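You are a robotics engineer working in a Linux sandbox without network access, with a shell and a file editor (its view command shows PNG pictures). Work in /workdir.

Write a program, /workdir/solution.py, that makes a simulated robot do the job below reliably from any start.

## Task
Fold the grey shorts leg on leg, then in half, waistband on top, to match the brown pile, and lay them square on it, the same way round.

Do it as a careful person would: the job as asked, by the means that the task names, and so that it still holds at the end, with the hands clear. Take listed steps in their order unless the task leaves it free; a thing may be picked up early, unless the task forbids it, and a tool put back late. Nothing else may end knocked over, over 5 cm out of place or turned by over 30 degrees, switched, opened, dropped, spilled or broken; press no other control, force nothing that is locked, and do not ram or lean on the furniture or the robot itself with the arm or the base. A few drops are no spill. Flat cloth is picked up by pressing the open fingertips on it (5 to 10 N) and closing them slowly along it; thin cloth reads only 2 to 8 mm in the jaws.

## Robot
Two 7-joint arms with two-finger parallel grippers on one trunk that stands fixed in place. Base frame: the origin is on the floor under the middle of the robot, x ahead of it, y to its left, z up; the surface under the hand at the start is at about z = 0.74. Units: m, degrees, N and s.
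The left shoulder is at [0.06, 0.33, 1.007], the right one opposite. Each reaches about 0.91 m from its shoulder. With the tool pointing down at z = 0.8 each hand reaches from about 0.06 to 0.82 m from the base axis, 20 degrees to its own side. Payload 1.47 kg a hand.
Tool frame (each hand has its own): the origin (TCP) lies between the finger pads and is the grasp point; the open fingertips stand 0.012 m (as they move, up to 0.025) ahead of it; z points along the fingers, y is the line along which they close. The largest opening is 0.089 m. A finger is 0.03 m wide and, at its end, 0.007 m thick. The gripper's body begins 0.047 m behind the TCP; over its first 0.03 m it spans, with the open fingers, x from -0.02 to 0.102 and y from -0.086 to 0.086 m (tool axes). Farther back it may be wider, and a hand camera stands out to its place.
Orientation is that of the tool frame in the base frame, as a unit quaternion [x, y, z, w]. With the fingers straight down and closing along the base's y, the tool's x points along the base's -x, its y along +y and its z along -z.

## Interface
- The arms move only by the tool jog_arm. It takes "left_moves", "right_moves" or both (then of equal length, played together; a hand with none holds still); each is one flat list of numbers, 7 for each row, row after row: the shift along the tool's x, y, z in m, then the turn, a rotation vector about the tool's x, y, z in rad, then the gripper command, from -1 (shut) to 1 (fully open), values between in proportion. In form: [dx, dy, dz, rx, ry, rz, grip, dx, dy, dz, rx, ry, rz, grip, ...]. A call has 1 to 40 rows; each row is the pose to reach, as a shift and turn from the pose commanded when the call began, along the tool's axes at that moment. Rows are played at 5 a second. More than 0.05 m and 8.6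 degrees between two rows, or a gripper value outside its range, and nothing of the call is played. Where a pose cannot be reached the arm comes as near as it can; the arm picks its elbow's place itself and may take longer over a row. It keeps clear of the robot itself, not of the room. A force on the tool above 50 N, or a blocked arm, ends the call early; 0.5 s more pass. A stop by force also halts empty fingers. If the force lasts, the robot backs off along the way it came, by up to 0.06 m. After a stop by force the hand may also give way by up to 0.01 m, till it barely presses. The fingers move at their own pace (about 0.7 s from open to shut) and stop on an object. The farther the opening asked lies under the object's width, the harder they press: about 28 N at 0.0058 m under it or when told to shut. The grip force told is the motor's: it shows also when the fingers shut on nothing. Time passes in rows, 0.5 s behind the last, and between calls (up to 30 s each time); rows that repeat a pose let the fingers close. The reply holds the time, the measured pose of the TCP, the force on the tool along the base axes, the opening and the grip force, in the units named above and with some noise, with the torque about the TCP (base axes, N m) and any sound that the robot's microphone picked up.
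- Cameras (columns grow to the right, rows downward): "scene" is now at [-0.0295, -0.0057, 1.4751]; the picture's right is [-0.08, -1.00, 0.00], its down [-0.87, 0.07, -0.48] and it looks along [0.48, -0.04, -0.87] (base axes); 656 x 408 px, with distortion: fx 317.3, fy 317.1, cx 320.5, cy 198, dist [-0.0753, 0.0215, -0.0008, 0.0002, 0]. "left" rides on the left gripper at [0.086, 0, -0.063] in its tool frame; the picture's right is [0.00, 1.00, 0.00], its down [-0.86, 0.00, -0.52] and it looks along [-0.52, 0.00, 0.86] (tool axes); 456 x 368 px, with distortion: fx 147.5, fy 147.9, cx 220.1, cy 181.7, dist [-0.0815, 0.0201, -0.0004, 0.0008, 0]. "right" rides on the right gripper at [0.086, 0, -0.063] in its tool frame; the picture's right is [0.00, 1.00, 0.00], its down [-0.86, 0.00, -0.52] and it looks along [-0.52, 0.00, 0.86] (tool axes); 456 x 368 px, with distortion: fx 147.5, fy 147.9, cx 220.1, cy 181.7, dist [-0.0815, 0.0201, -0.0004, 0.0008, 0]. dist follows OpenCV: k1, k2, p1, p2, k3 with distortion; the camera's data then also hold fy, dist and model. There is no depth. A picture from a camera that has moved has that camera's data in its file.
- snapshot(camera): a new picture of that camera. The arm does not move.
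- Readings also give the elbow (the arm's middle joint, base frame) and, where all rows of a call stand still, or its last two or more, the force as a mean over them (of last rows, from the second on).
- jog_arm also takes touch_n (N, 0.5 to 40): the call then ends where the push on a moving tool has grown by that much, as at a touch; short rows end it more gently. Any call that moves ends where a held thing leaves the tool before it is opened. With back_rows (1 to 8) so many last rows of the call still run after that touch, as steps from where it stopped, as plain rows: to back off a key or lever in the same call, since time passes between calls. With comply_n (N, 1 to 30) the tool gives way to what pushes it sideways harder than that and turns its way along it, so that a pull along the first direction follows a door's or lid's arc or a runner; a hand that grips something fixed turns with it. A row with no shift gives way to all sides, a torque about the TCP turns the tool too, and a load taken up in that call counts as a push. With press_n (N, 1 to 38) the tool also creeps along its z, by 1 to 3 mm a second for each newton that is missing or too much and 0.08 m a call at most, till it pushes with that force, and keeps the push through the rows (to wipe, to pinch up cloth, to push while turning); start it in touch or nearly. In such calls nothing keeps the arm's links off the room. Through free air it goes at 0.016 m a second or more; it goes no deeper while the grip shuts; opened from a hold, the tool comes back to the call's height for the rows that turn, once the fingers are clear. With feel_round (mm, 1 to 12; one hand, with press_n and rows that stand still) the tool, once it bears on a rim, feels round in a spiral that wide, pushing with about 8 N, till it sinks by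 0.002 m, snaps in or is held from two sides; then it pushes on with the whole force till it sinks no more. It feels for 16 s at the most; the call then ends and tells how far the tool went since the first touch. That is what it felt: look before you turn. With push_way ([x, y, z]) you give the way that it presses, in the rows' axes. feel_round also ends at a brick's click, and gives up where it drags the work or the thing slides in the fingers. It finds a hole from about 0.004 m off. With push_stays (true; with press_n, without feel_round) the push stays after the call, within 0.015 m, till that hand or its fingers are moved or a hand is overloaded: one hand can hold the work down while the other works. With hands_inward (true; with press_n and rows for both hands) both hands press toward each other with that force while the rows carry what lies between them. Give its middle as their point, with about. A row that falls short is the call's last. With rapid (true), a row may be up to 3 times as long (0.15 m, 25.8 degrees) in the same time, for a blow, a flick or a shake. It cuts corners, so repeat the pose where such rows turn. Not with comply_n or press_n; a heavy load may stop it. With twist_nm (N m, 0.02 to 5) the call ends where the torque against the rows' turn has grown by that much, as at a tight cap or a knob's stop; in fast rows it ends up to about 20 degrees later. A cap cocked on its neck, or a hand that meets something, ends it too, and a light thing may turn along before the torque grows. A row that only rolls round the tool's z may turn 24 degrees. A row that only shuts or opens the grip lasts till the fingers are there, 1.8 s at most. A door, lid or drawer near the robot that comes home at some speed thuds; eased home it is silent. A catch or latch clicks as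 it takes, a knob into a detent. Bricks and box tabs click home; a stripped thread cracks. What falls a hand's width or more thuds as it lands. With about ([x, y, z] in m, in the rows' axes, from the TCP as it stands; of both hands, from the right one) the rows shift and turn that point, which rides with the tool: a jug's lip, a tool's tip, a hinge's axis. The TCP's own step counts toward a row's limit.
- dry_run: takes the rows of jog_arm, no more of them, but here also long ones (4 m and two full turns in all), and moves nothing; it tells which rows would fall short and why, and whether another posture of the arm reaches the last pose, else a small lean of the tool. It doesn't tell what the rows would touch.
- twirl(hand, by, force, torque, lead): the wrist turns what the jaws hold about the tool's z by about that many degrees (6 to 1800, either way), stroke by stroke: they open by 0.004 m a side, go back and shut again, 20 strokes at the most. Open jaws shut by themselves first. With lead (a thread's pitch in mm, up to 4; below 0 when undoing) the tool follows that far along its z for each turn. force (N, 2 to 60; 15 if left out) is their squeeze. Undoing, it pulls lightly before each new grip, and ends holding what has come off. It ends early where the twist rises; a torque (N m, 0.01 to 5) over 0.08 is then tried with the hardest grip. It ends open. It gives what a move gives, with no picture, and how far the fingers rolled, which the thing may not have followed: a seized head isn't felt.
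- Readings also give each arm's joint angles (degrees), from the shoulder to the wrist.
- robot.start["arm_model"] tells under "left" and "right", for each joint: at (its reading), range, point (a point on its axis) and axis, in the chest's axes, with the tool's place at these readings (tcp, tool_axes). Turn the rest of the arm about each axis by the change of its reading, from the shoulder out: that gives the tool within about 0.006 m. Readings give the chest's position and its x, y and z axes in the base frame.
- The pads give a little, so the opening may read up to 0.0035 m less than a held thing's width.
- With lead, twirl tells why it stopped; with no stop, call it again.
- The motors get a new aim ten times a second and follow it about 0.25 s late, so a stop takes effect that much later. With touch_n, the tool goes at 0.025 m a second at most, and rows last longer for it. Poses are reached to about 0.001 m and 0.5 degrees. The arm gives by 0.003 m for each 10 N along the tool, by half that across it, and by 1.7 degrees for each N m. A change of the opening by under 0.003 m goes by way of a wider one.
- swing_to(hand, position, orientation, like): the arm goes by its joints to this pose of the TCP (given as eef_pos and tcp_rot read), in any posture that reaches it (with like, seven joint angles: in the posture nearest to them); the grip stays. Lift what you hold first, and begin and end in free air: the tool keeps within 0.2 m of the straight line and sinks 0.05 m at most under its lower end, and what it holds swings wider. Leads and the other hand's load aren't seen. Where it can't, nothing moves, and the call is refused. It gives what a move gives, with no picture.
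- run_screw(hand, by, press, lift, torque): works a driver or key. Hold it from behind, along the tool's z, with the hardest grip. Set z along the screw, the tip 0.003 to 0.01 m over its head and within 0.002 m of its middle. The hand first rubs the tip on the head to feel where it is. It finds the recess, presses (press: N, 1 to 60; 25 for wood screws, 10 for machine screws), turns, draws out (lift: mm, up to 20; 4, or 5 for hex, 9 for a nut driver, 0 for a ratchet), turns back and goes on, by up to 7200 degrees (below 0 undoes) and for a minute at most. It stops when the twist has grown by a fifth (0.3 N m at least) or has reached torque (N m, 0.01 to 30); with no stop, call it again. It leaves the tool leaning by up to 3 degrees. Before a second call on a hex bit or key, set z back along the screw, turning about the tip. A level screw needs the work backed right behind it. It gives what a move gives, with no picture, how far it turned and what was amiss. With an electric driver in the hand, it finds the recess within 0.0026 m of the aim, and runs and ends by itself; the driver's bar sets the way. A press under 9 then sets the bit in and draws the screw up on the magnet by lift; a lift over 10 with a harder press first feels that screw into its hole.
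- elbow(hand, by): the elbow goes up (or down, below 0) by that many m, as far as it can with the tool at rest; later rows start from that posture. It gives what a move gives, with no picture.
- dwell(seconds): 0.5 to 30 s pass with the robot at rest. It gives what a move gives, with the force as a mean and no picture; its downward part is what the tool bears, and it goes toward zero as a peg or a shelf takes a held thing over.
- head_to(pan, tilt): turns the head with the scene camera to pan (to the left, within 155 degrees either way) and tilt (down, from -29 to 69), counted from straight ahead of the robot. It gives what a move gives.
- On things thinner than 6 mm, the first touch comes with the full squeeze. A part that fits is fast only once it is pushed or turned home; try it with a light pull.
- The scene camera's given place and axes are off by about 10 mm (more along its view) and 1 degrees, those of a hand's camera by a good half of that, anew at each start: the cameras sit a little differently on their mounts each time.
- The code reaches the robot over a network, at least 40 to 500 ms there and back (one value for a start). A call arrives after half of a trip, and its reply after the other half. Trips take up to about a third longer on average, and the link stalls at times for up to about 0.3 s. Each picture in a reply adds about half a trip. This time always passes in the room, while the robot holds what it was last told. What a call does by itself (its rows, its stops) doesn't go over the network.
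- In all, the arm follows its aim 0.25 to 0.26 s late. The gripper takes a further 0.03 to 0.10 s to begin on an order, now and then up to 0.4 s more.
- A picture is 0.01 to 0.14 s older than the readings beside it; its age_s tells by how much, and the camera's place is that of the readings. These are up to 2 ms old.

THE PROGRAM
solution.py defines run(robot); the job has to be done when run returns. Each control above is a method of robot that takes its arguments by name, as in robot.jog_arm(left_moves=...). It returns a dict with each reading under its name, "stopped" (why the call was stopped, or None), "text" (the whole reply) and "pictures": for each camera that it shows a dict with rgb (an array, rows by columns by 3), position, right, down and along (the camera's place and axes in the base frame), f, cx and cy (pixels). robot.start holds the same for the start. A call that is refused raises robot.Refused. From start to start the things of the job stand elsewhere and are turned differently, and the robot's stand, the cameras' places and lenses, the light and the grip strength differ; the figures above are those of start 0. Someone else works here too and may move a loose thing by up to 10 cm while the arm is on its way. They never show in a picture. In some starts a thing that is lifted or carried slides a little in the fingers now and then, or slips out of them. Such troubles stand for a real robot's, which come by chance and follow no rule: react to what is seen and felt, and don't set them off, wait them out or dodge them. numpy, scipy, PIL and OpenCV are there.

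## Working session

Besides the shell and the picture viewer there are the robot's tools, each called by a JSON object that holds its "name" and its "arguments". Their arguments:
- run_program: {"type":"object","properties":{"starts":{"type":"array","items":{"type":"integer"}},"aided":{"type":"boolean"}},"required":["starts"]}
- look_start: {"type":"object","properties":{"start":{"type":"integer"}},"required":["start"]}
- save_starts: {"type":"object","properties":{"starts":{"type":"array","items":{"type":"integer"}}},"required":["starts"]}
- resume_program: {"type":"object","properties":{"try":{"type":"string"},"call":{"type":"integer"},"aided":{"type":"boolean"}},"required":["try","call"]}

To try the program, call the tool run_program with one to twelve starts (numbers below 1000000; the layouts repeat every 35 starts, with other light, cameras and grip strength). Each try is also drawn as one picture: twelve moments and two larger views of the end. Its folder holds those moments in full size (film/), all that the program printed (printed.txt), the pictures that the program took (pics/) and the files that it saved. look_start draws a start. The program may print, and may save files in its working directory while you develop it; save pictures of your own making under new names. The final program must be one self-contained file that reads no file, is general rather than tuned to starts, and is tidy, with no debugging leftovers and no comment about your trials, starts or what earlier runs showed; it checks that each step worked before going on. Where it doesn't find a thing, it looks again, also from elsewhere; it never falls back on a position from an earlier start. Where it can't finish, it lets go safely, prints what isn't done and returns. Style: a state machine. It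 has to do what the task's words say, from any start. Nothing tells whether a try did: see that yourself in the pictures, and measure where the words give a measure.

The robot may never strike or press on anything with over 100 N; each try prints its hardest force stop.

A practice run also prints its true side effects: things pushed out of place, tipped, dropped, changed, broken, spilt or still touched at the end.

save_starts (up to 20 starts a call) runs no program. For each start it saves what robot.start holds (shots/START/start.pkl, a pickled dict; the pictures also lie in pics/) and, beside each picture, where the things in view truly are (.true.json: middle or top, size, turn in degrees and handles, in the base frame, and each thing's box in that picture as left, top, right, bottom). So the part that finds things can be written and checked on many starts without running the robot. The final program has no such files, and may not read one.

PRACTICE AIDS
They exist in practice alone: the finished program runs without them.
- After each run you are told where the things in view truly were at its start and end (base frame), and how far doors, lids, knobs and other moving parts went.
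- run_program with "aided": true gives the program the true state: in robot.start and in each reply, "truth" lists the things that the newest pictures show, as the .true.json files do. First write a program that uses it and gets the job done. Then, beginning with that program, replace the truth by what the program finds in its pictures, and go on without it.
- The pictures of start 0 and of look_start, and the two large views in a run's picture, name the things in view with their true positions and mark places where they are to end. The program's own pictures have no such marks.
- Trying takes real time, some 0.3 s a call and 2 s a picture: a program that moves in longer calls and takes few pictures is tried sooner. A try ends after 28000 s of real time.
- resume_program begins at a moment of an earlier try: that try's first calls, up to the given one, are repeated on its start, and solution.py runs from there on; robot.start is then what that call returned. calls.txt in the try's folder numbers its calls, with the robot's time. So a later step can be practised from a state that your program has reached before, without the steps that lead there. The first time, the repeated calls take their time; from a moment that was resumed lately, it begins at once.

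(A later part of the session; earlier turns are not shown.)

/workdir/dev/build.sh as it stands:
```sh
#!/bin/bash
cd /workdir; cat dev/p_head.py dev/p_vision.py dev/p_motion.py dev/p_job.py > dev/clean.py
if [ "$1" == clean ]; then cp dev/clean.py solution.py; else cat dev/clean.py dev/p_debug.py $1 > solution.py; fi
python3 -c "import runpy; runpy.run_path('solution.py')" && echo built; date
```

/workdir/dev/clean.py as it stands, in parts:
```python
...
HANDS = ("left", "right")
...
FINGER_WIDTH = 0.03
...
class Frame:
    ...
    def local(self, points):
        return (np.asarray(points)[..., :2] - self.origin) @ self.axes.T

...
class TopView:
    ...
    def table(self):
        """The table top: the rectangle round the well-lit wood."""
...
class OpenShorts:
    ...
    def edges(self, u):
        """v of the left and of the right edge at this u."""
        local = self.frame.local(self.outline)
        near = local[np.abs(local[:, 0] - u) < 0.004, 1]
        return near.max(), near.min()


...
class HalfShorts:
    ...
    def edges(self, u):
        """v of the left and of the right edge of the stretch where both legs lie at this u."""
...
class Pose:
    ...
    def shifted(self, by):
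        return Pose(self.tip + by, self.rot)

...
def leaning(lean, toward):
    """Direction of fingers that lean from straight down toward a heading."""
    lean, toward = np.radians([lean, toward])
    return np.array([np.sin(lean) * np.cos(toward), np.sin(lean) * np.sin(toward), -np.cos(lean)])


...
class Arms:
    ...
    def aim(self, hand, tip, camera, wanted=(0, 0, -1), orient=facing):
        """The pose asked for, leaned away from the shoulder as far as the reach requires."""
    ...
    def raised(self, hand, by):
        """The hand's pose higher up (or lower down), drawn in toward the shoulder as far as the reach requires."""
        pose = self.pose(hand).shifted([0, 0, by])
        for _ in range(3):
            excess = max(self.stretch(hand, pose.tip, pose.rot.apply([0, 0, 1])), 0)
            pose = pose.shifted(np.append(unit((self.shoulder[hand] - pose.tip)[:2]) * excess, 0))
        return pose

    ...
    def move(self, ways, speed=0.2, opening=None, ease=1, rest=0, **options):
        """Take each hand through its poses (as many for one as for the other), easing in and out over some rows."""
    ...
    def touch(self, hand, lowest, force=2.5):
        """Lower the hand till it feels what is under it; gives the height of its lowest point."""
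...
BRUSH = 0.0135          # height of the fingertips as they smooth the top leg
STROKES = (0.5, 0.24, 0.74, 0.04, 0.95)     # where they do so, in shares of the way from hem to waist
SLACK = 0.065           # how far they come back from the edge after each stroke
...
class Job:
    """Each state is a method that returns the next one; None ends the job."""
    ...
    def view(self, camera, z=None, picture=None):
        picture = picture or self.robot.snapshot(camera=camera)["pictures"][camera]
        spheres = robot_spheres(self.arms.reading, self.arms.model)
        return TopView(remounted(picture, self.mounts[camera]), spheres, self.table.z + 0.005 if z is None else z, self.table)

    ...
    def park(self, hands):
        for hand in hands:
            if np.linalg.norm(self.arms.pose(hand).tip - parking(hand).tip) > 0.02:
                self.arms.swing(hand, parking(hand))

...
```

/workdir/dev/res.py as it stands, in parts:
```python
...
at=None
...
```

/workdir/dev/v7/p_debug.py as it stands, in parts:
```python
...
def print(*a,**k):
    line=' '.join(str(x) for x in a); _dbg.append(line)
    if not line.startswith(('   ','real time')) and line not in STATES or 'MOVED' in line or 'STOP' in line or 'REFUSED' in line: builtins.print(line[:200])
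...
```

```bash
cd /workdir; python3 - <<'E'
from PIL import Image,ImageDraw
import glob
rows=[]
for r in ('041_start725','039_start711','041_start729'):
    fs=sorted(glob.glob(f'runs/{r}/film/*.png'))[4:9]
    print(Image.open(fs[0]).size)
    row=[]
    for f in fs:
        im=Image.open(f).convert('RGB'); w,h=im.size
        im=im.crop((int(w*.36),int(h*.2),int(w*.72),int(h*.7))).resize((400,346),Image.LANCZOS); ImageDraw.Draw(im).text((4,4),r+' '+f.split('/')[-1],fill=(255,0,0)); row.append(im)
    rows.append(row)
W=Image.new('RGB',(2000,346*3))
for j,row in enumerate(rows):
    for i,im in enumerate(row): W.paste(im,(400*i,346*j))
W.save('out/s.png')
E
```

```text
(640, 400)
(640, 400)
(640, 400)
```

View /workdir/out/s.png

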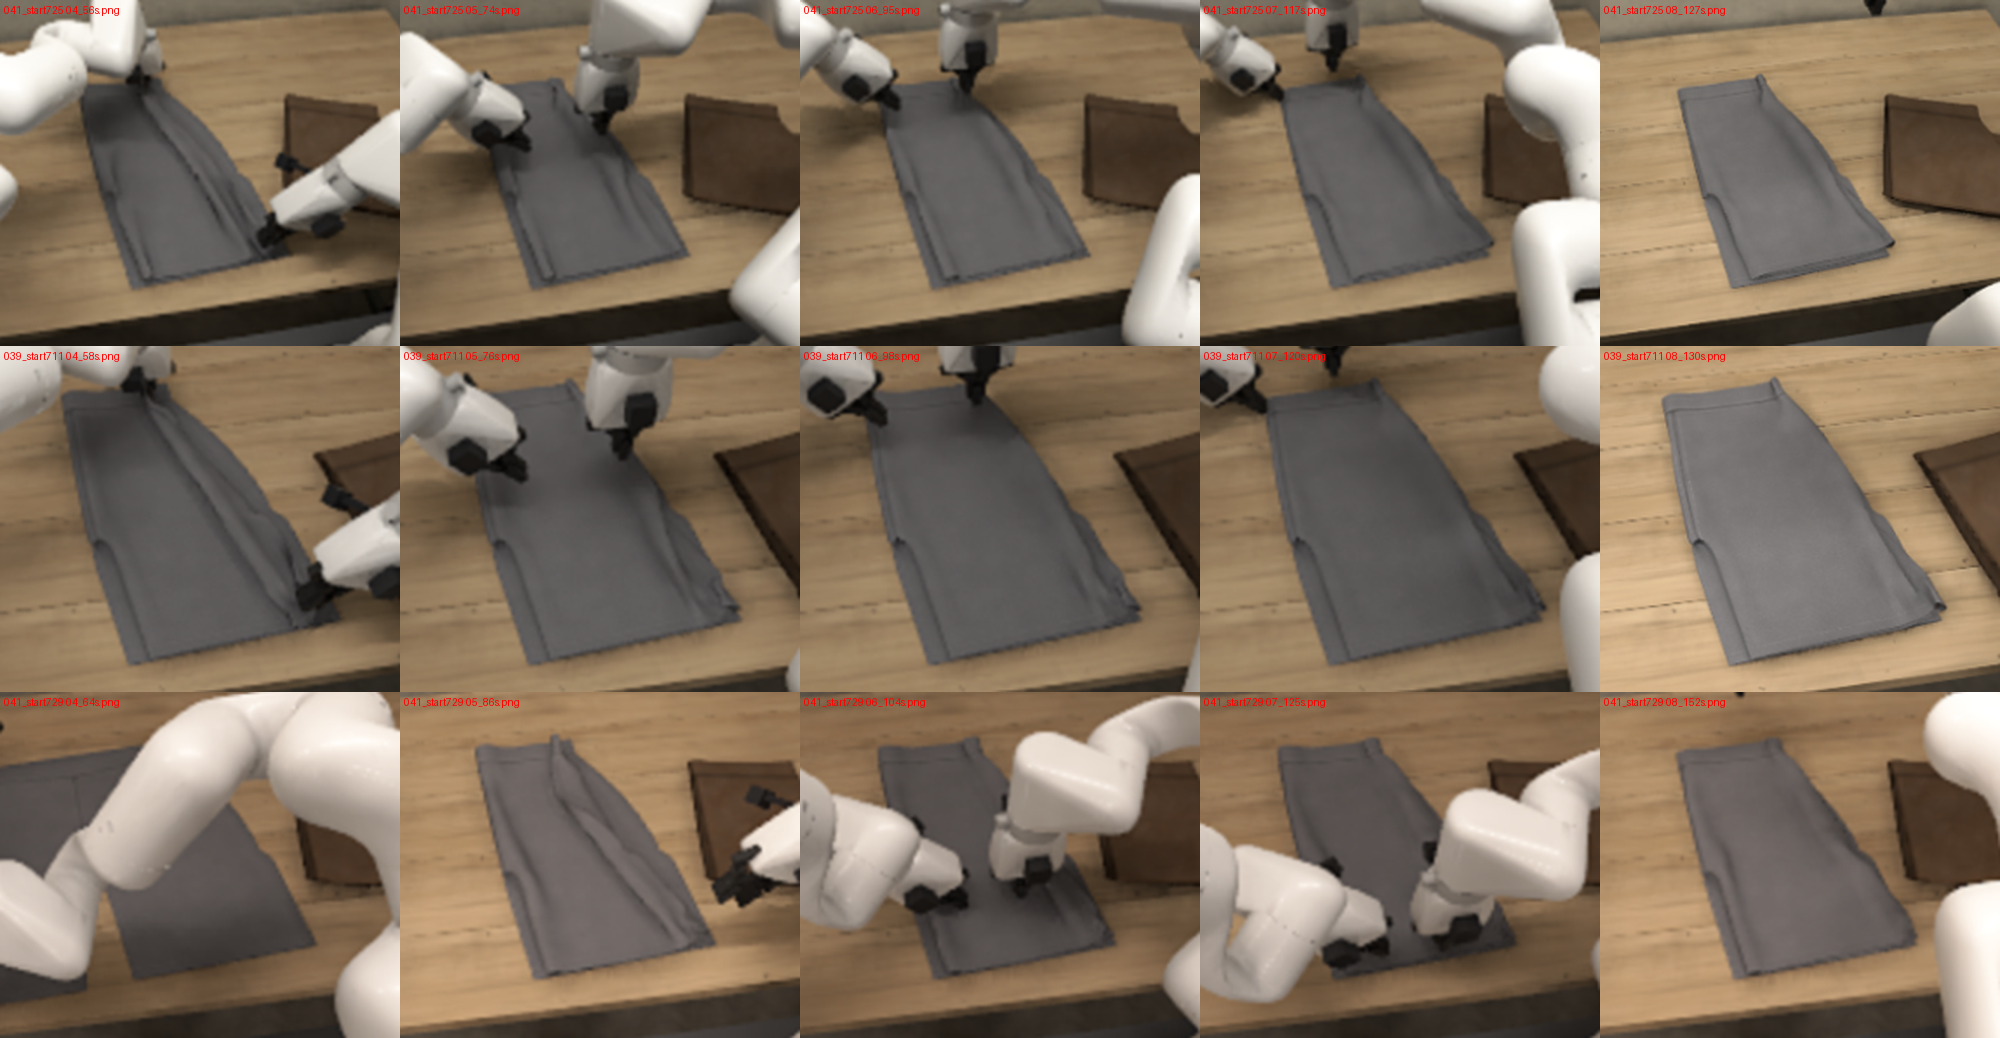

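```bash
cd /workdir; rm dev/_extra.py; for r in runs/039* runs/040* runs/041*; do echo -n "${r##*start}: "; awk 'NR>=14 && NR<=30 {printf "%.1f%s ", $2-p, ($4=="snapshot"?"S":"")} {p=$2}' $r/calls.txt; echo; done
```

```text
700: 4.3 3.0 1.9 2.3 2.9 2.8 1.7 0.4S 4.3 3.0 1.3 6.3 1.5 2.1 4.0 3.6 3.7 
701: 3.9 2.6 1.1 2.0 5.6 0.9 5.6 0.9 5.7 2.0 2.7 2.5 1.4 0.2S 3.8 2.7 1.7 
702: 4.2 3.0 1.9 3.1 3.0 2.9 1.7 0.4S 4.1 2.9 1.4 6.3 1.6 2.1 3.6 3.5 3.5 
703: 4.4 2.9 5.9 2.4 6.0 1.1 6.0 1.1 5.9 3.0 3.7 3.6 1.8 0.4S 4.3 3.0 1.8 
704: 3.8 3.1 1.4 2.1 3.4 2.4 1.3 0.1S 3.7 2.6 1.5 6.8 1.2 1.8 3.4 3.2 3.1 
705: 3.9 2.7 5.7 1.4 1.1 2.2 3.4 2.5 1.6 0.2S 3.9 2.7 1.1 6.2 1.3 1.9 3.6 
706: 3.9 2.9 5.9 3.6 1.3 1.6 1.3 2.2 3.1 2.6 1.7 0.5S 4.2 2.9 2.0 6.3 1.4 
707: 4.4 2.9 5.9 2.1 1.3 2.4 3.6 2.7 2.5 0.4S 4.2 3.0 1.3 6.5 1.5 2.1 3.7 
708: 3.8 2.6 5.5 1.8 5.5 1.3 5.5 0.8 5.6 1.9 2.7 2.4 1.3 0.1S 3.8 2.6 0.9 
709: 4.1 2.8 1.7 2.2 2.8 2.7 1.6 0.3S 4.3 2.9 1.4 6.7 1.4 2.1 3.4 3.3 3.4 
710: 4.4 2.8 5.9 2.0 1.3 2.3 2.9 2.8 1.7 0.4S 4.3 2.9 1.8 6.3 1.5 2.1 3.6 
711: 3.8 2.6 5.6 2.4 1.6 2.2 2.6 2.6 1.4 0.1S 3.7 2.7 1.6 6.0 1.4 1.8 3.5 
712: 4.2 3.0 1.3 2.6 5.9 1.1 5.9 1.1 5.9 2.6 3.0 2.7 1.7 0.4S 4.3 2.9 1.3 
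713: 4.1 2.8 5.9 2.4 1.3 2.2 3.6 2.6 2.5 0.3S 4.3 2.8 1.5 6.3 1.5 2.0 3.8 
714: 4.1 3.0 1.7 2.2 3.4 3.3 1.6 0.3S 4.3 2.8 1.3 6.4 1.4 2.1 4.2 4.0 2.9 
715: 3.9 2.7 1.1 1.8 5.6 0.9 5.7 0.8 5.7 2.3 3.4 2.5 1.6 0.1S 3.8 2.7 1.6 
716: 4.3 2.9 5.7 2.0 1.1 2.2 2.8 2.7 2.3 0.3S 3.9 2.8 1.1 6.2 1.3 2.0 3.5 
717: 3.9 2.6 5.6 2.2 5.6 0.8 5.6 0.8 5.6 2.2 2.8 2.6 1.4 0.1S 3.8 2.6 1.5 
718: 4.1 2.9 6.0 2.4 1.3 2.3 3.3 2.7 1.7 0.4S 4.2 3.1 1.7 6.4 1.5 2.2 4.1 
719: 4.3 2.8 5.7 2.0 1.1 2.2 4.0 2.5 2.3 0.4S 4.0 2.7 1.3 2.4 5.8 1.5 1.1 
720: 3.7 2.6 5.6 1.7 1.2 2.0 3.3 2.6 1.4 0.0S 4.0 2.6 1.4 6.0 1.2 1.9 3.4 
721: 3.9 2.7 1.4 2.0 2.8 2.4 1.4 0.1S 3.8 2.6 1.1 6.1 1.2 1.9 3.4 3.2 3.0 
722: 4.3 2.9 5.9 2.1 1.2 2.3 3.5 3.5 1.6 0.4S 4.2 2.9 1.4 6.3 1.5 2.3 3.7 
723: 3.9 2.7 1.4 2.1 3.4 2.7 1.5 0.2S 3.8 2.7 5.7 2.3 1.1 6.0 1.4 2.0 3.5 
724: 4.2 2.9 2.0 2.5 3.1 2.8 1.7 0.5S 4.4 3.0 1.9 6.4 1.6 2.1 3.6 3.4 3.2 
725: 3.7 2.6 5.5 2.6 1.0 2.1 2.5 2.4 1.4 0.0S 3.9 2.6 1.2 5.9 1.2 1.8 3.4 
726: 4.1 2.8 5.8 2.0 1.2 2.2 2.8 2.6 1.6 0.4S 4.0 3.0 1.4 6.2 1.2 2.0 3.6 
727: 3.8 2.7 1.6 2.0 3.4 2.4 2.2 0.1S 4.0 2.7 5.6 2.2 1.0 6.1 1.2 2.0 3.6 
728: 4.0 2.9 1.6 2.6 3.4 2.7 1.8 0.3S 4.2 3.0 1.3 6.3 2.0 2.0 3.2 3.1 3.2 
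729: 4.1 2.8 1.4 2.5 5.8 1.1 5.8 1.0 5.8 2.4 3.6 3.5 1.6 0.3S 4.1 2.8 1.4 
730: 4.1 2.8 5.8 2.4 1.1 2.4 3.5 2.5 1.6 0.3S 3.9 2.7 1.8 6.2 1.3 2.2 4.3 
731: 3.9 2.7 5.5 1.7 1.2 1.9 2.6 2.5 1.4 0.0S 3.6 2.6 1.4 6.0 1.0 1.7 3.5 
732: 4.0 2.6 1.5 2.0 3.3 2.6 1.3 0.1S 3.9 2.6 0.9 6.0 1.0 1.8 4.1 3.3 3.2 
733: 4.0 2.8 1.5 2.2 2.5 2.6 1.6 0.2S 3.9 2.7 1.2 6.7 1.3 2.0 3.4 3.2 3.3 
734: 4.1 3.4 1.6 2.2 3.4 3.3 1.6 0.3S 4.0 2.8 1.7 6.8 1.4 2.0 3.8 3.2 3.4 
754: 4.2 2.8 5.8 2.4 5.7 1.0 5.9 1.0 5.7 2.2 3.3 2.6 1.7 0.2S 3.9 2.8 1.3 
```

```bash
cd /workdir/dev; for f in res.py x1.py x2.py x3.py tri.py; do echo "--- $f"; cut -c1-220 $f | head -30; done; diff <(cat p_head.py p_vision.py p_motion.py p_job.py) v7/solution.py && echo same; cut -c1-200 ../runs/033_start390/solution.py | tail -32
```

```text
--- res.py
"""res.py RUN STATE[#k] [exp.py]: solution.py that restores the job's state and goes on (or runs exp(job))."""
import sys,pickle,base64,zlib,subprocess
run,state=sys.argv[1:3]; k=0
at=None
if '@' in state: state,at=state.split('@')
if '#' in state: state,k=state.split('#'); k=int(k)
d=pickle.load(open(f'/workdir/{run}/log.pkl','rb'))
st=[s for n,s in d['states'] if n==state][k]
if at: st={**st,'n':int(at)}
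last=[x for x in d['log'] if x[0]<=st['n'] and 'left_eef_pos' in x[2]]
last=last[-1][2] if last else d['start']
if at: st['opening']={h:last[h+'_opening'] if last[h+'_opening']>0.012 else 0 for h in('left','right')}
last={k:v for k,v in last.items() if k!='truth'}
blob=base64.b64encode(zlib.compress(pickle.dumps((st,last,d['model'])))).decode()
src=f'''
import base64,zlib
RESUME=("{state}",pickle.loads(zlib.decompress(base64.b64decode("{blob}"))))
'''+(open(sys.argv[3]).read() if len(sys.argv)>3 else '')
open('/workdir/dev/_extra.py','w').write(src)
subprocess.run(['/workdir/dev/build.sh','dev/_extra.py'])
print('resume',run,'call',st['n'])
--- x1.py
def exp(job):
    arms, half, frame = job.arms, job.half, job.half.frame
    job.top_length = (half.length / 2 + job.pile.length) / 2
    u = -job.top_length - LOOP
    left, right = half.edges(u)
    places = {"left": left - SIDE_INSET, "right": right + SIDE_INSET}
    poses = {h: arms.level_jaws(h, frame.at(u, places[h], job.table_z + 0.03), frame.yaw - 90) for h in HANDS}
    arms.move({h: [poses[h].shifted([0, 0, 0.13]), poses[h]] for h in HANDS}, opening=0.085)
    arms.touch(HANDS, job.table_z - 0.02)
    job.view('right')
    o=0.085
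    for k,o2 in enumerate((0.055,0.025,0.0)):
        arms.play({h:[(arms.pose(h),o)]*(4 if k==0 else 1)+[(arms.pose(h),x) for x in np.linspace(o,o2,6)] for h in HANDS},press_n=7); o=o2
        job.view('right')
    arms.holding=set(HANDS)
    arms.move({h:arms.pose(h).shifted([0,0,0.05]) for h in HANDS},speed=0.1)
    job.view('right'); job.view('left')
    arms.move({h:arms.pose(h).shifted([0,0,0.26]) for h in HANDS},speed=0.12)
    job.view('right'); job.view('scene')
--- x2.py
def exp(job):
    arms, frame, z = job.arms, job.open.frame, job.table.z
    arms.reading = job.robot._r.start; arms.opening={h:0 for h in HANDS}
    def snap():
        for c in ('right','left','scene'): job.robot.snapshot(camera=c)
    snap()
    u,edge = frame.local(arms.pose("right").tip)
    over = arms.pose("left").shifted([0,0,0.068])
    back, clear = (arms.aim("right", frame.at(u, edge + SLACK, z + up), frame.yaw) for up in (0.06, 0.085))
    arms.move({"right": back}, speed=0.08); snap()
    arms.move({"left": over, "right": clear}, speed=0.08); snap()
    arms.move({h:arms.pose(h).shifted(frame.way(-0.2,0,0)) for h in HANDS}); snap()
--- x3.py
LEAD=0.045
def draped(self, laid):
    frame, length = self.pile.frame, self.pile.length
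    far, near, high = length / 2 + LEAD, (RIDGE - length) / 2 - 0.002, length - RIDGE / 2 + 0.01
    u = np.interp(laid, (0, 0.35, 0.85, 1), (far, far - 0.085, near + 0.037, near))
    hang = np.interp(laid, (0, 0.35, 0.85, 1), (high, high - 0.095, 0.035, 0.022))
    for step in np.arange(0, 2 * MOST_TILT + 60, 0.5):
        tilt, back = min(step, MOST_TILT), max(step - MOST_TILT, 0) * 0.002
        sin, cos = np.sin(np.radians(tilt)), np.cos(np.radians(tilt))
        left = frame.at(u - hang * sin ** 2 - back, self.left_end + hang * sin * cos, self.pile_z + hang * cos)
        if self.arms.shortfall("left", left + frame.way(0, -0.008, 0)) <= 0:
            break
    return Ridge(left, frame.yaw + tilt, tilt, laid)
Job.draped=draped
--- tri.py
"""tri.py RUN [n]: last n triples of right, left and scene pictures"""
import sys,glob
from PIL import Image
d=f'/workdir/runs/{sys.argv[1]}/pics/'; n=int(sys.argv[2]) if len(sys.argv)>2 else 4
W=Image.new('RGB',(400*n,320*2+350))
for r,c in enumerate(('right','left','scene')):
    for k,f in enumerate(sorted(glob.glob(d+'*_'+c+'.png'))[-n:]):
        im=Image.open(f).convert('RGB')
        im=im.crop((220,60,448,260)).resize((400,350),Image.LANCZOS) if c=='scene' else im.crop((100 if c=='right' else 140,60,350 if c=='right' else 390,260)).resize((400,320),Image.LANCZOS)
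        W.paste(im,(400*k,320*r))
W.save('/workdir/out/s.png')
same
                if name=='survey':
                    if job.open: print('    open',job.open.frame,job.open.hem,job.open.waist,job.table.z)
                    if job.half: print('    half',job.half.frame)
                if name=='measure_pile' and job.pile: print('    pile',job.pile.frame,job.pile.length,job.pile.width,job.pile_z)
                return r
            g.__name__=name; return g
        setattr(job,name,wrapf(getattr(job,name)))
    if RESUME:
        job.__dict__.update({k:v for k,v in unplain(st['job']).items() if k not in STATES}); job.arms.holding=st['holding']; job.arms.opening=st['opening']
        job.prepare=getattr(job,RESUME[0])
    try:
        if exp: exp(job)
        else: job.run()
    finally:
        pickle.dump({'log':spy.log,'states':states,'model':spy.start['arm_model'],'start':{k:v for k,v in spy.start.items() if k!='pictures'}},open('log.pkl','wb'))
        print('real time',time.time()-spy.t0); open('debug.txt','w').write('\n'.join(_dbg)+'\n')
STATES='prepare survey take_hem take_waist fold_legs smooth measure_pile take_middle lift carry lay inspect'.split()

import base64,zlib
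RESUME=("smooth",pickle.loads(zlib.decompress(base64.b64decode("eJzt3HmcHVWZPvBOCCGsRgR+GUDsYRQjKotsUWFua8CLRGJEBVQg6YQOHSZ0N50OBFQMInsjaBqJGwQEZBMjIEREbgPDIiBEdoFAdgKoxAVBEZ1bT9VzDgZR5/MZ32d+83m+f0Ce
def exp(job):
    arms, frame, z = job.arms, job.open.frame, job.table.z
    arms.reading = job.robot._r.start; arms.opening={h:0 for h in HANDS}
    def snap():
        for c in ('right','left','scene'): job.robot.snapshot(camera=c)
    snap()
    u,edge = frame.local(arms.pose("right").tip)
    over = arms.pose("left").shifted([0,0,0.068])
    back, clear = (arms.aim("right", frame.at(u, edge + SLACK, z + up), frame.yaw) for up in (0.06, 0.085))
    arms.move({"right": back}, speed=0.08); snap()
    arms.move({"left": over, "right": clear}, speed=0.08); snap()
    arms.move({h:arms.pose(h).shifted(frame.way(-0.2,0,0)) for h in HANDS}); snap()
```

```bash
cd /workdir; cat > dev/x_half.py <<'E'
def _half_only():
    def measure_pile(self): return None
    Job.measure_pile=measure_pile
_half_only()
E
dev/build.sh dev/x_half.py
```

```text
built
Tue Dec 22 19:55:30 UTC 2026
```

{"name": "run_program", "arguments": {"starts": [711,725,729], "aided": true}}

```text
start 711: the program ran to its end; ended at 127 s after 55 calls; force stops 0; side effects: none; picture: runs/042_start711/film.png
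truly, at the start (base frame, m): grey work shorts middle [0.503, 0.02, 0.743], its own corners (two of the hem, then the upper outer ends) [[0.244, 0.32, 0.746], [0.288, -0.313, 0.746], [0.758, -0.161, 0.747], [0.73, 0.231, 0.751]], the middle of its top edge [0.744, 0.037, 0.742], 100% lying open
truly, at the end (base frame, m): grey work shorts middle [0.509, -0.124, 0.745], its own corners (two of the hem, then the upper outer ends) [[0.287, -0.308, 0.758], [0.289, -0.314, 0.742], [0.757, -0.156, 0.744], [0.742, -0.162, 0.76]], the middle of its top edge [0.737, 0.026, 0.749], 51% lying open; folded brown shorts middle [0.454, -0.537, 0.764], turned -78.0 degrees; folded brown shorts middle [0.458, -0.53, 0.748], turned -81.0 degrees
Not done: fold them in half; lay them square on the pile

start 725: the program ran to its end; ended at 152 s after 61 calls; force stops 0; side effects: none; picture: runs/042_start725/film.png
truly, at the start (base frame, m): grey work shorts middle [0.503, 0.02, 0.743], its own corners (two of the hem, then the upper outer ends) [[0.244, 0.32, 0.746], [0.288, -0.313, 0.746], [0.758, -0.161, 0.747], [0.73, 0.231, 0.751]], the middle of its top edge [0.744, 0.037, 0.742], 100% lying open; folded brown shorts middle [0.472, -0.528, 0.764], turned -107.0 degrees; folded brown shorts middle [0.479, -0.524, 0.748], turned -110.0 degrees
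truly, at the end (base frame, m): grey work shorts middle [0.511, -0.116, 0.745], its own corners (two of the hem, then the upper outer ends) [[0.286, -0.28, 0.752], [0.288, -0.314, 0.742], [0.758, -0.161, 0.744], [0.744, -0.143, 0.759]], the middle of its top edge [0.744, 0.037, 0.744], 53% lying open; folded brown shorts middle [0.472, -0.528, 0.764], turned -107.0 degrees; folded brown shorts middle [0.479, -0.524, 0.748], turned -110.0 degrees
Not done: fold them in half; lay them square on the pile

start 729: the program ran to its end; ended at 143 s after 55 calls; force stops 0; side effects: none; picture: runs/042_start729/film.png
truly, at the start (base frame, m): grey work shorts middle [0.503, 0.02, 0.743], its own corners (two of the hem, then the upper outer ends) [[0.244, 0.32, 0.746], [0.288, -0.313, 0.746], [0.758, -0.161, 0.747], [0.73, 0.231, 0.751]], the middle of its top edge [0.744, 0.037, 0.742], 100% lying open; folded brown shorts middle [0.5, -0.505, 0.764], turned -97.0 degrees; folded brown shorts middle [0.507, -0.5, 0.748], turned -100.0 degrees
truly, at the end (base frame, m): grey work shorts middle [0.513, -0.134, 0.746], its own corners (two of the hem, then the upper outer ends) [[0.316, -0.329, 0.75], [0.29, -0.313, 0.742], [0.757, -0.153, 0.744], [0.751, -0.169, 0.761]], the middle of its top edge [0.739, 0.01, 0.755], 50% lying open; folded brown shorts middle [0.5, -0.505, 0.764], turned -97.0 degrees; folded brown shorts middle [0.507, -0.5, 0.748], turned -100.0 degrees
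Not done: fold them in half; lay them square on the pile
```

```bash
cd /workdir; python3 dev/hm.py 042; cp out/s.png out/h.png; cat > dev/x_look.py <<'E'
def exp(job):
    arms, frame, z = job.arms, job.open.frame, job.table.z
    arms.reading = job.robot._r.start; arms.opening={h:arms.reading[h+'_opening'] for h in HANDS}
    snap=lambda: job.robot.snapshot(camera='right')
    for u in frame.local(job.open.waist["right"])[0] * np.array(STROKES):
        edge = job.open.edges(u)[1]
        held = min(edge + 0.2, -0.015)
        over, hold = (arms.aim("left", frame.at(u, held, z + up), frame.yaw, leaning(35, frame.yaw - 90)) for up in (0.075, 0.03))
        stroke = [arms.aim("right", frame.at(u, v, z + BRUSH), frame.yaw) for v in np.linspace(held - 0.09, edge, 5)]
        stroke = [p.shifted([0, 0, FINGER_WIDTH / 2 * abs(p.rot.apply([1, 0, 0])[2])]) for p in stroke]
        arms.move({"left": [over, hold], "right": [stroke[0].shifted([0, 0, 0.055]), stroke[0]]}, opening=0)
        arms.touch("left", z - 0.01); snap()
        back, clear = (arms.aim("right", frame.at(u, edge + SLACK, z + up), frame.yaw) for up in (0.06, 0.085))
        for p in stroke[1:]:
            arms.move({"right": p}, speed=0.08); snap()
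        arms.move({"right": [stroke[-1].shifted([0, 0, 0.045]), back]}, speed=0.08); snap()
        arms.move({"left": over, "right": clear}, speed=0.08)
    arms.move({h: arms.raised(h, 0.06) for h in HANDS}); job.park(HANDS); job.view('scene')
E
python3 dev/res.py runs/042_start725 smooth dev/x_look.py
```

```text
(1392, 363)
built
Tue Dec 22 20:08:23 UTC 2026
resume runs/042_start725 call 36
```

{"name": "resume_program", "arguments": {"try": "041_start725", "call": 30, "aided": true}}

```text
start 725: the program ran to its end; ended at 143 s after 74 calls; force stops 0; side effects: none; picture: runs/043_start725/film.png
truly, at the start (base frame, m): grey work shorts middle [0.503, 0.02, 0.743], its own corners (two of the hem, then the upper outer ends) [[0.244, 0.32, 0.746], [0.288, -0.313, 0.746], [0.758, -0.161, 0.747], [0.73, 0.231, 0.751]], the middle of its top edge [0.744, 0.037, 0.742], 100% lying open; folded brown shorts middle [0.472, -0.528, 0.764], turned -107.0 degrees; folded brown shorts middle [0.479, -0.524, 0.748], turned -110.0 degrees
truly, at the end (base frame, m): grey work shorts middle [0.514, -0.125, 0.746], its own corners (two of the hem, then the upper outer ends) [[0.296, -0.306, 0.756], [0.289, -0.314, 0.742], [0.758, -0.161, 0.743], [0.742, -0.167, 0.759]], the middle of its top edge [0.745, 0.019, 0.75], 50% lying open; folded brown shorts middle [0.472, -0.528, 0.764], turned -107.0 degrees; folded brown shorts middle [0.479, -0.524, 0.748], turned -110.0 degrees
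```

```bash
cd /workdir; cat > dev/strk.py <<'E'
"""strk.py RUN n cols: last n right-hand pictures, cropped round the fingertips"""
import sys,glob
from PIL import Image,ImageDraw
d=f'/workdir/runs/{sys.argv[1]}/pics/'; n=int(sys.argv[2]); cols=int(sys.argv[3])
fs=sorted(glob.glob(d+'*_right.png'))[-n:]; w,h=320,256
W=Image.new('RGB',(w*cols,h*((n+cols-1)//cols)))
for k,f in enumerate(fs):
    im=Image.open(f).convert('RGB').crop((70,20,370,260)).resize((w,h),Image.LANCZOS).point(lambda v:min(255,int(v*1.35))); ImageDraw.Draw(im).text((4,4),f.split('/')[-1],fill=(255,0,0))
    W.paste(im,(w*(k%cols),h*(k//cols)))
W.save('/workdir/out/s.png')
E
python3 dev/strk.py 043_start725 30 6
```

```text
(no output)
```

View /workdir/out/s.png

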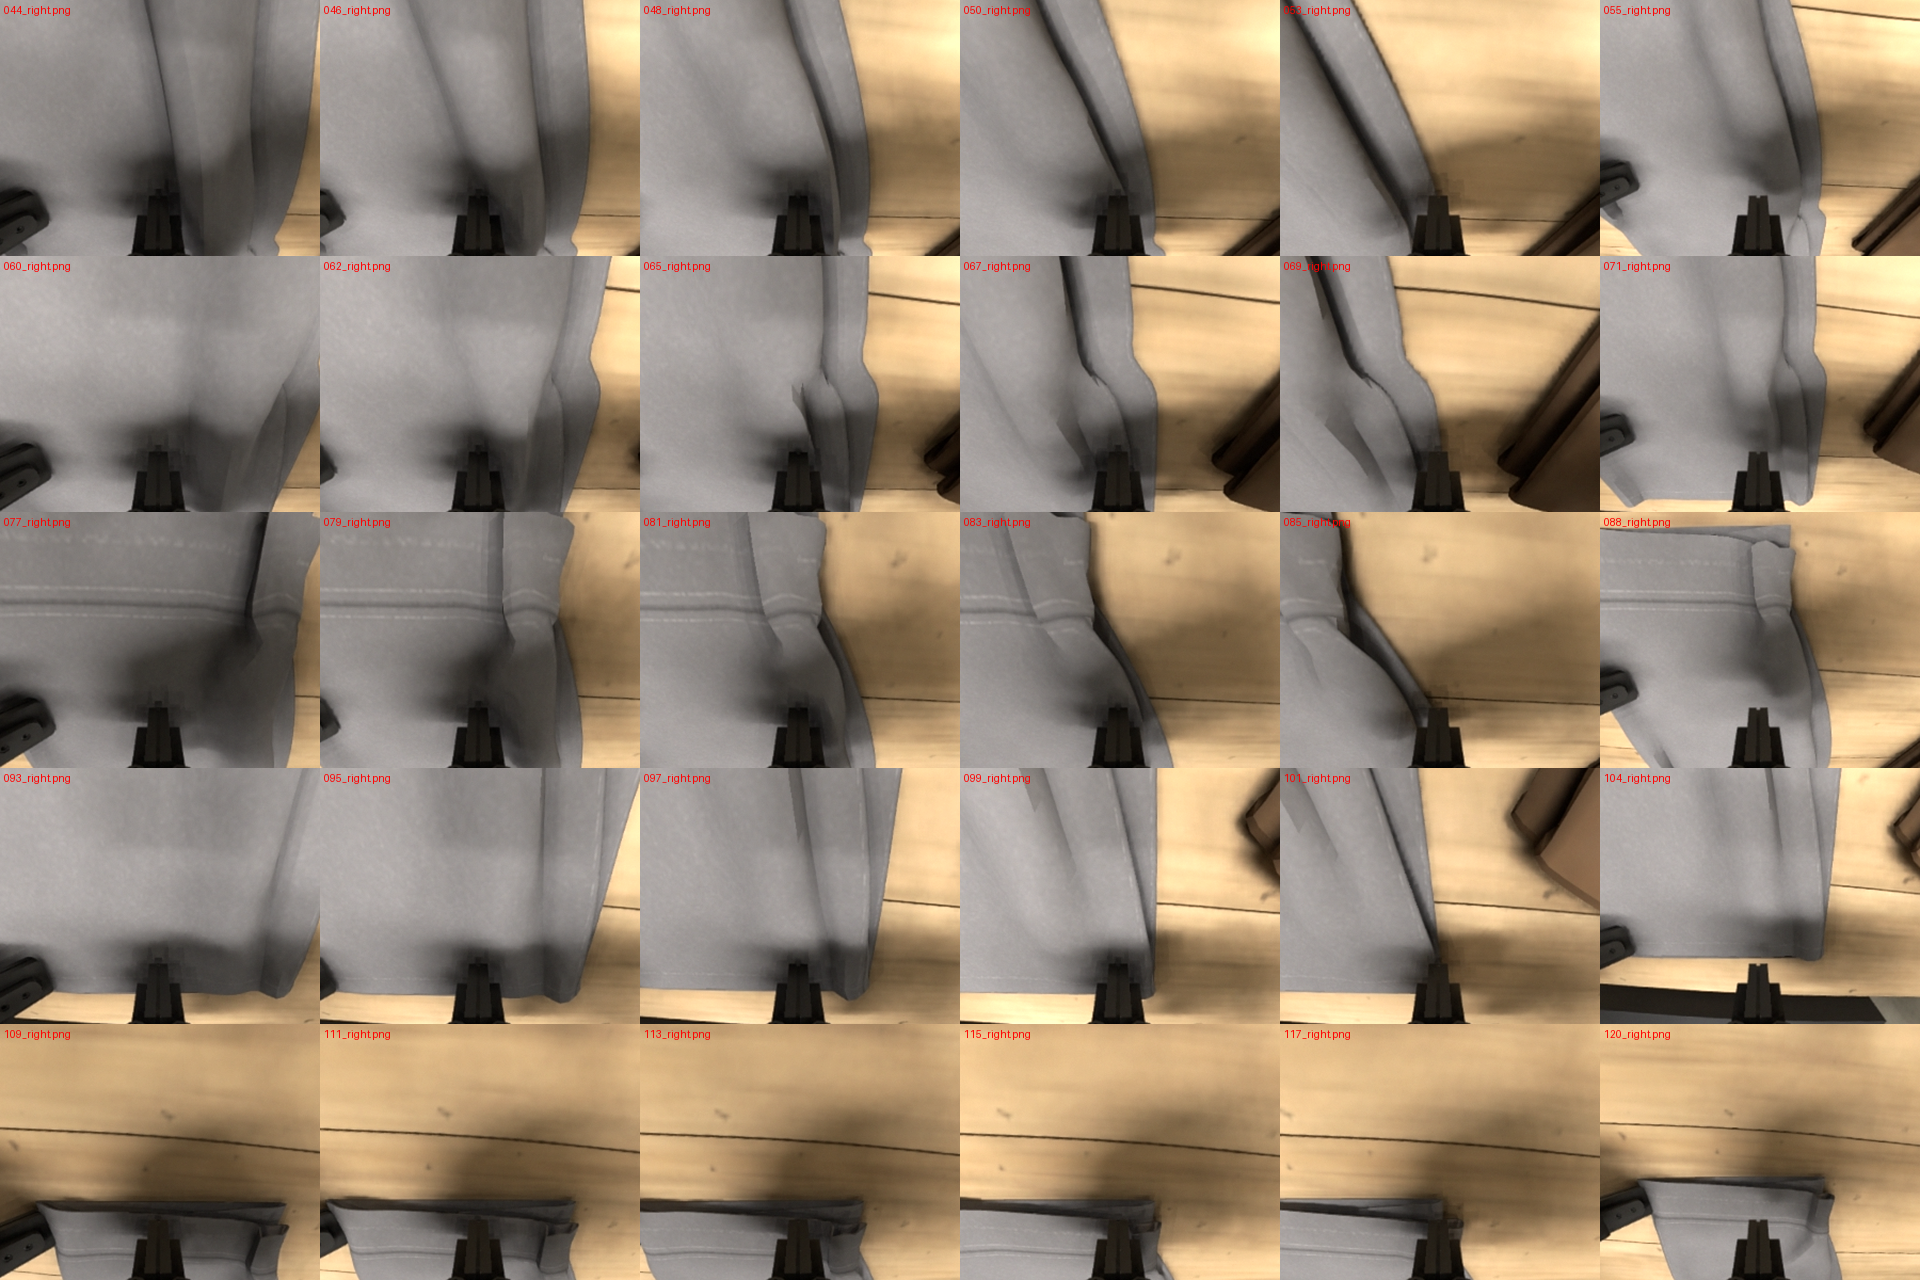

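```bash
cd /workdir; dev/build.sh clean; md5sum solution.py dev/v7/solution.py
```

```text
built
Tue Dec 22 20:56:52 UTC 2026
837bbff6ec19f6d942cc81bd57723fa2  solution.py
837bbff6ec19f6d942cc81bd57723fa2  dev/v7/solution.py
```

{"name": "run_program", "arguments": {"starts": [760,746,764,781,795,801,812,823,837,848,859,866], "aided": false}}

```text
start 760: the program ran to its end; ended at 208 s after 92 calls; force stops 0; side effects: none; picture: runs/044_start760/film.png
truly, at the start (base frame, m): grey work shorts middle [0.503, 0.02, 0.743], its own corners (two of the hem, then the upper outer ends) [[0.244, 0.32, 0.746], [0.288, -0.313, 0.746], [0.758, -0.161, 0.747], [0.73, 0.231, 0.751]], the middle of its top edge [0.744, 0.037, 0.742], 100% lying open
truly, at the end (base frame, m): grey work shorts middle [0.465, -0.51, 0.782], its own corners (two of the hem, then the upper outer ends) [[0.47, -0.671, 0.773], [0.494, -0.692, 0.77], [0.589, -0.621, 0.776], [0.582, -0.606, 0.794]], the middle of its top edge [0.655, -0.436, 0.785], 31% lying open; folded brown shorts middle [0.472, -0.528, 0.764], turned -107.0 degrees; folded brown shorts middle [0.479, -0.524, 0.748], turned -110.0 degrees
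prepare
survey
take_hem
take_waist
fold_legs
smooth
survey
measure_pile
take_middle
lift
carry
lay
inspect
  0.282 x 0.293 m on a pile of 0.273 x 0.302 m, -1 mm along, -3 mm across, turned by -1 degrees
Done.

start 746: the program ran to its end; ended at 210 s after 86 calls; force stops 0; side effects: none; picture: runs/044_start746/film.png
truly, at the start (base frame, m): grey work shorts middle [0.503, 0.02, 0.743], its own corners (two of the hem, then the upper outer ends) [[0.244, 0.32, 0.746], [0.288, -0.313, 0.746], [0.758, -0.161, 0.747], [0.73, 0.231, 0.751]], the middle of its top edge [0.744, 0.037, 0.742], 100% lying open; folded brown shorts middle [0.454, -0.537, 0.764], turned -78.0 degrees
truly, at the end (base frame, m): grey work shorts middle [0.441, -0.522, 0.781], its own corners (two of the hem, then the upper outer ends) [[0.544, -0.663, 0.772], [0.553, -0.668, 0.787], [0.607, -0.541, 0.778], [0.59, -0.553, 0.793]], the middle of its top edge [0.564, -0.366, 0.795], 31% lying open; folded brown shorts middle [0.454, -0.537, 0.764], turned -78.0 degrees; folded brown shorts middle [0.458, -0.53, 0.748], turned -81.0 degrees
prepare
survey
take_hem
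take_waist
fold_legs
smooth
survey
measure_pile
take_middle
lift
carry
lay
inspect
  0.283 x 0.298 m on a pile of 0.273 x 0.302 m, 3 mm along, -3 mm across, turned by 0 degrees
Done.

start 764: the program ran to its end; ended at 194 s after 86 calls; force stops 0; side effects: none; picture: runs/044_start764/film.png
truly, at the start (base frame, m): grey work shorts middle [0.503, 0.02, 0.743], its own corners (two of the hem, then the upper outer ends) [[0.244, 0.32, 0.746], [0.288, -0.313, 0.746], [0.758, -0.161, 0.747], [0.73, 0.231, 0.751]], the middle of its top edge [0.744, 0.037, 0.742], 100% lying open; folded brown shorts middle [0.5, -0.505, 0.764], turned -97.0 degrees; folded brown shorts middle [0.507, -0.5, 0.748], turned -100.0 degrees
truly, at the end (base frame, m): grey work shorts middle [0.49, -0.483, 0.781], its own corners (two of the hem, then the upper outer ends) [[0.541, -0.655, 0.774], [0.572, -0.644, 0.771], [0.632, -0.555, 0.775], [0.625, -0.558, 0.795]], the middle of its top edge [0.653, -0.371, 0.793], 31% lying open; folded brown shorts middle [0.5, -0.505, 0.764], turned -97.0 degrees; folded brown shorts middle [0.507, -0.5, 0.748], turned -100.0 degrees
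prepare
survey
take_hem
take_waist
fold_legs
smooth
survey
measure_pile
take_middle
lift
carry
lay
inspect
  0.277 x 0.300 m on a pile of 0.272 x 0.301 m, -3 mm along, 5 mm across, turned by 2 degrees
Done.

start 781: the program ran to its end; ended at 203 s after 86 calls; force stops 0; side effects: none; picture: runs/044_start781/film.png
truly, at the start (base frame, m): grey work shorts middle [0.503, 0.02, 0.743], its own corners (two of the hem, then the upper outer ends) [[0.244, 0.32, 0.746], [0.288, -0.313, 0.746], [0.758, -0.161, 0.747], [0.73, 0.231, 0.751]], the middle of its top edge [0.744, 0.037, 0.742], 100% lying open; blue wash basket middle [0.76, 0.53, 0.78], turned -90.0 degrees; folded brown shorts middle [0.454, -0.537, 0.764], turned -78.0 degrees
truly, at the end (base frame, m): grey work shorts middle [0.441, -0.521, 0.781], its own corners (two of the hem, then the upper outer ends) [[0.517, -0.648, 0.773], [0.55, -0.663, 0.761], [0.609, -0.543, 0.776], [0.586, -0.538, 0.789]], the middle of its top edge [0.561, -0.355, 0.783], 31% lying open; folded brown shorts middle [0.454, -0.537, 0.764], turned -78.0 degrees; folded brown shorts middle [0.458, -0.53, 0.748], turned -81.0 degrees
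prepare
survey
take_hem
take_waist
fold_legs
smooth
survey
measure_pile
take_middle
lift
carry
lay
inspect
  0.287 x 0.299 m on a pile of 0.275 x 0.304 m, 3 mm along, 1 mm across, turned by 1 degrees
Done.

start 795: the program ran to its end; ended at 222 s after 88 calls; force stops 0; side effects: none; picture: runs/044_start795/film.png
truly, at the start (base frame, m): grey work shorts middle [0.503, 0.02, 0.743], its own corners (two of the hem, then the upper outer ends) [[0.244, 0.32, 0.746], [0.288, -0.313, 0.746], [0.758, -0.161, 0.747], [0.73, 0.231, 0.751]], the middle of its top edge [0.744, 0.037, 0.742], 100% lying open; folded brown shorts middle [0.472, -0.528, 0.764], turned -107.0 degrees; folded brown shorts middle [0.479, -0.524, 0.748], turned -110.0 degrees
truly, at the end (base frame, m): grey work shorts middle [0.472, -0.506, 0.781], its own corners (two of the hem, then the upper outer ends) [[0.492, -0.65, 0.775], [0.505, -0.684, 0.768], [0.594, -0.611, 0.773], [0.584, -0.608, 0.791]], the middle of its top edge [0.654, -0.432, 0.788], 31% lying open; folded brown shorts middle [0.472, -0.528, 0.764], turned -107.0 degrees; folded brown shorts middle [0.479, -0.524, 0.748], turned -110.0 degrees
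prepare
survey
take_hem
take_waist
fold_legs
smooth
survey
measure_pile
take_middle
lift
carry
lay
inspect
  0.281 x 0.292 m on a pile of 0.274 x 0.303 m, 2 mm along, 2 mm across, turned by 1 degrees
Done.

start 801: the program ran to its end; ended at 221 s after 84 calls; force stops 0; side effects: none; picture: runs/044_start801/film.png
truly, at the start (base frame, m): grey work shorts middle [0.503, 0.02, 0.743], its own corners (two of the hem, then the upper outer ends) [[0.244, 0.32, 0.746], [0.288, -0.313, 0.746], [0.758, -0.161, 0.747], [0.73, 0.231, 0.751]], the middle of its top edge [0.744, 0.037, 0.742], 100% lying open; folded brown shorts middle [0.508, -0.507, 0.764], turned -96.0 degrees; folded brown shorts middle [0.514, -0.502, 0.748], turned -99.0 degrees
truly, at the end (base frame, m): grey work shorts middle [0.505, -0.485, 0.781], its own corners (two of the hem, then the upper outer ends) [[0.554, -0.642, 0.773], [0.56, -0.674, 0.769], [0.654, -0.554, 0.775], [0.638, -0.543, 0.796]], the middle of its top edge [0.664, -0.359, 0.784], 32% lying open; folded brown shorts middle [0.508, -0.507, 0.764], turned -96.0 degrees; folded brown shorts middle [0.514, -0.502, 0.748], turned -99.0 degrees
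prepare
survey
take_hem
take_waist
fold_legs
smooth
survey
measure_pile
take_middle
lift
carry
lay
inspect
  0.281 x 0.317 m on a pile of 0.274 x 0.302 m, 4 mm along, -1 mm across, turned by 2 degrees
Done.

start 812: the program ran to its end; ended at 189 s after 86 calls; force stops 0; side effects: none; picture: runs/044_start812/film.png
truly, at the start (base frame, m): grey work shorts middle [0.503, 0.02, 0.743], its own corners (two of the hem, then the upper outer ends) [[0.244, 0.32, 0.746], [0.288, -0.313, 0.746], [0.758, -0.161, 0.747], [0.73, 0.231, 0.751]], the middle of its top edge [0.744, 0.037, 0.742], 100% lying open; folded brown shorts middle [0.43, -0.524, 0.764], turned -102.0 degrees
truly, at the end (base frame, m): grey work shorts middle [0.427, -0.495, 0.781], its own corners (two of the hem, then the upper outer ends) [[0.463, -0.681, 0.775], [0.481, -0.668, 0.78], [0.569, -0.563, 0.773], [0.552, -0.58, 0.791]], the middle of its top edge [0.592, -0.394, 0.794], 32% lying open; folded brown shorts middle [0.43, -0.524, 0.764], turned -102.0 degrees; folded brown shorts middle [0.437, -0.519, 0.748], turned -105.0 degrees
prepare
survey
take_hem
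take_waist
fold_legs
smooth
survey
measure_pile
take_middle
lift
carry
lay
inspect
  0.278 x 0.311 m on a pile of 0.272 x 0.301 m, -2 mm along, 8 mm across, turned by 3 degrees
Done.

start 823: the program ran to its end; ended at 226 s after 90 calls; force stops 0; side effects: none; picture: runs/044_start823/film.png
truly, at the start (base frame, m): grey work shorts middle [0.503, -0.03, 0.743], its own corners (two of the hem, then the upper outer ends) [[0.244, 0.27, 0.746], [0.288, -0.363, 0.746], [0.758, -0.211, 0.747], [0.73, 0.181, 0.751]], the middle of its top edge [0.744, -0.013, 0.742], 100% lying open
truly, at the end (base frame, m): grey work shorts middle [0.477, -0.57, 0.781], its own corners (two of the hem, then the upper outer ends) [[0.599, -0.706, 0.77], [0.605, -0.708, 0.786], [0.637, -0.561, 0.775], [0.628, -0.584, 0.79]], the middle of its top edge [0.575, -0.402, 0.79], 31% lying open
prepare
survey
take_hem
take_waist
fold_legs
smooth
survey
measure_pile
take_middle
lift
carry
lay
inspect
  0.279 x 0.311 m on a pile of 0.274 x 0.304 m, 0 mm along, 6 mm across, turned by 3 degrees
Done.

start 837: the program ran to its end; ended at 205 s after 86 calls; force stops 0; side effects: none; picture: runs/044_start837/film.png
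truly, at the start (base frame, m): grey work shorts middle [0.503, 0.02, 0.743], its own corners (two of the hem, then the upper outer ends) [[0.244, 0.32, 0.746], [0.288, -0.313, 0.746], [0.758, -0.161, 0.747], [0.73, 0.231, 0.751]], the middle of its top edge [0.744, 0.037, 0.742], 100% lying open; folded brown shorts middle [0.534, -0.532, 0.764], turned -72.0 degrees; folded brown shorts middle [0.537, -0.524, 0.748], turned -74.0 degrees
truly, at the end (base frame, m): grey work shorts middle [0.518, -0.519, 0.782], its own corners (two of the hem, then the upper outer ends) [[0.63, -0.642, 0.773], [0.652, -0.645, 0.772], [0.68, -0.536, 0.777], [0.671, -0.532, 0.796]], the middle of its top edge [0.627, -0.35, 0.784], 31% lying open; folded brown shorts middle [0.534, -0.532, 0.764], turned -72.0 degrees; folded brown shorts middle [0.537, -0.524, 0.748], turned -74.0 degrees
prepare
survey
take_hem
take_waist
fold_legs
smooth
survey
measure_pile
take_middle
lift
carry
lay
inspect
  0.281 x 0.291 m on a pile of 0.273 x 0.303 m, 1 mm along, -2 mm across, turned by -1 degrees
Done.

start 848: the program ran to its end; ended at 215 s after 86 calls; force stops 0; side effects: none; picture: runs/044_start848/film.png
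truly, at the start (base frame, m): grey work shorts middle [0.503, 0.02, 0.743], its own corners (two of the hem, then the upper outer ends) [[0.244, 0.32, 0.746], [0.288, -0.313, 0.746], [0.758, -0.161, 0.747], [0.73, 0.231, 0.751]], the middle of its top edge [0.744, 0.037, 0.742], 100% lying open; folded brown shorts middle [0.506, -0.485, 0.764], turned -91.0 degrees
truly, at the end (base frame, m): grey work shorts middle [0.493, -0.462, 0.782], its own corners (two of the hem, then the upper outer ends) [[0.551, -0.62, 0.773], [0.577, -0.627, 0.777], [0.65, -0.511, 0.776], [0.638, -0.519, 0.795]], the middle of its top edge [0.647, -0.336, 0.793], 31% lying open; folded brown shorts middle [0.506, -0.485, 0.764], turned -91.0 degrees; folded brown shorts middle [0.511, -0.479, 0.748], turned -94.0 degrees
prepare
survey
take_hem
take_waist
fold_legs
smooth
survey
measure_pile
take_middle
lift
carry
lay
inspect
  0.281 x 0.300 m on a pile of 0.274 x 0.304 m, -0 mm along, 5 mm across, turned by 1 degrees
Done.

start 859: the program ran to its end; ended at 201 s after 86 calls; force stops 0; side effects: none; picture: runs/044_start859/film.png
truly, at the start (base frame, m): grey work shorts middle [0.503, -0.08, 0.743], its own corners (two of the hem, then the upper outer ends) [[0.244, 0.22, 0.746], [0.288, -0.413, 0.746], [0.758, -0.261, 0.747], [0.73, 0.131, 0.751]], the middle of its top edge [0.744, -0.063, 0.742], 100% lying open; folded brown shorts middle [0.444, -0.607, 0.764], turned -99.0 degrees; folded brown shorts middle [0.45, -0.602, 0.748], turned -102.0 degrees
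truly, at the end (base frame, m): grey work shorts middle [0.441, -0.585, 0.781], its own corners (two of the hem, then the upper outer ends) [[0.48, -0.717, 0.774], [0.504, -0.747, 0.768], [0.578, -0.676, 0.775], [0.565, -0.671, 0.792]], the middle of its top edge [0.611, -0.488, 0.789], 30% lying open; blue wash basket middle [0.76, 0.43, 0.78], turned -90.0 degrees
prepare
survey
take_hem
take_waist
fold_legs
smooth
survey
measure_pile
take_middle
lift
carry
lay
inspect
  0.279 x 0.282 m on a pile of 0.272 x 0.301 m, 3 mm along, 4 mm across, turned by 0 degrees
Done.

start 866: the program ran to its end; ended at 196 s after 84 calls; force stops 0; side effects: none; picture: runs/044_start866/film.png
truly, at the start (base frame, m): grey work shorts middle [0.503, 0.02, 0.743], its own corners (two of the hem, then the upper outer ends) [[0.244, 0.32, 0.746], [0.288, -0.313, 0.746], [0.758, -0.161, 0.747], [0.73, 0.231, 0.751]], the middle of its top edge [0.744, 0.037, 0.742], 100% lying open; folded brown shorts middle [0.435, -0.52, 0.764], turned -97.0 degrees; folded brown shorts middle [0.442, -0.514, 0.748], turned -100.0 degrees
truly, at the end (base frame, m): grey work shorts middle [0.433, -0.5, 0.781], its own corners (two of the hem, then the upper outer ends) [[0.482, -0.655, 0.773], [0.497, -0.666, 0.768], [0.574, -0.581, 0.776], [0.559, -0.567, 0.796]], the middle of its top edge [0.599, -0.386, 0.779], 32% lying open; folded brown shorts middle [0.435, -0.52, 0.764], turned -97.0 degrees; folded brown shorts middle [0.442, -0.514, 0.748], turned -100.0 degrees
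prepare
survey
take_hem
take_waist
fold_legs
smooth
survey
measure_pile
take_middle
lift
carry
lay
inspect
  0.280 x 0.300 m on a pile of 0.275 x 0.304 m, 2 mm along, 3 mm across, turned by -1 degrees
Done.
```

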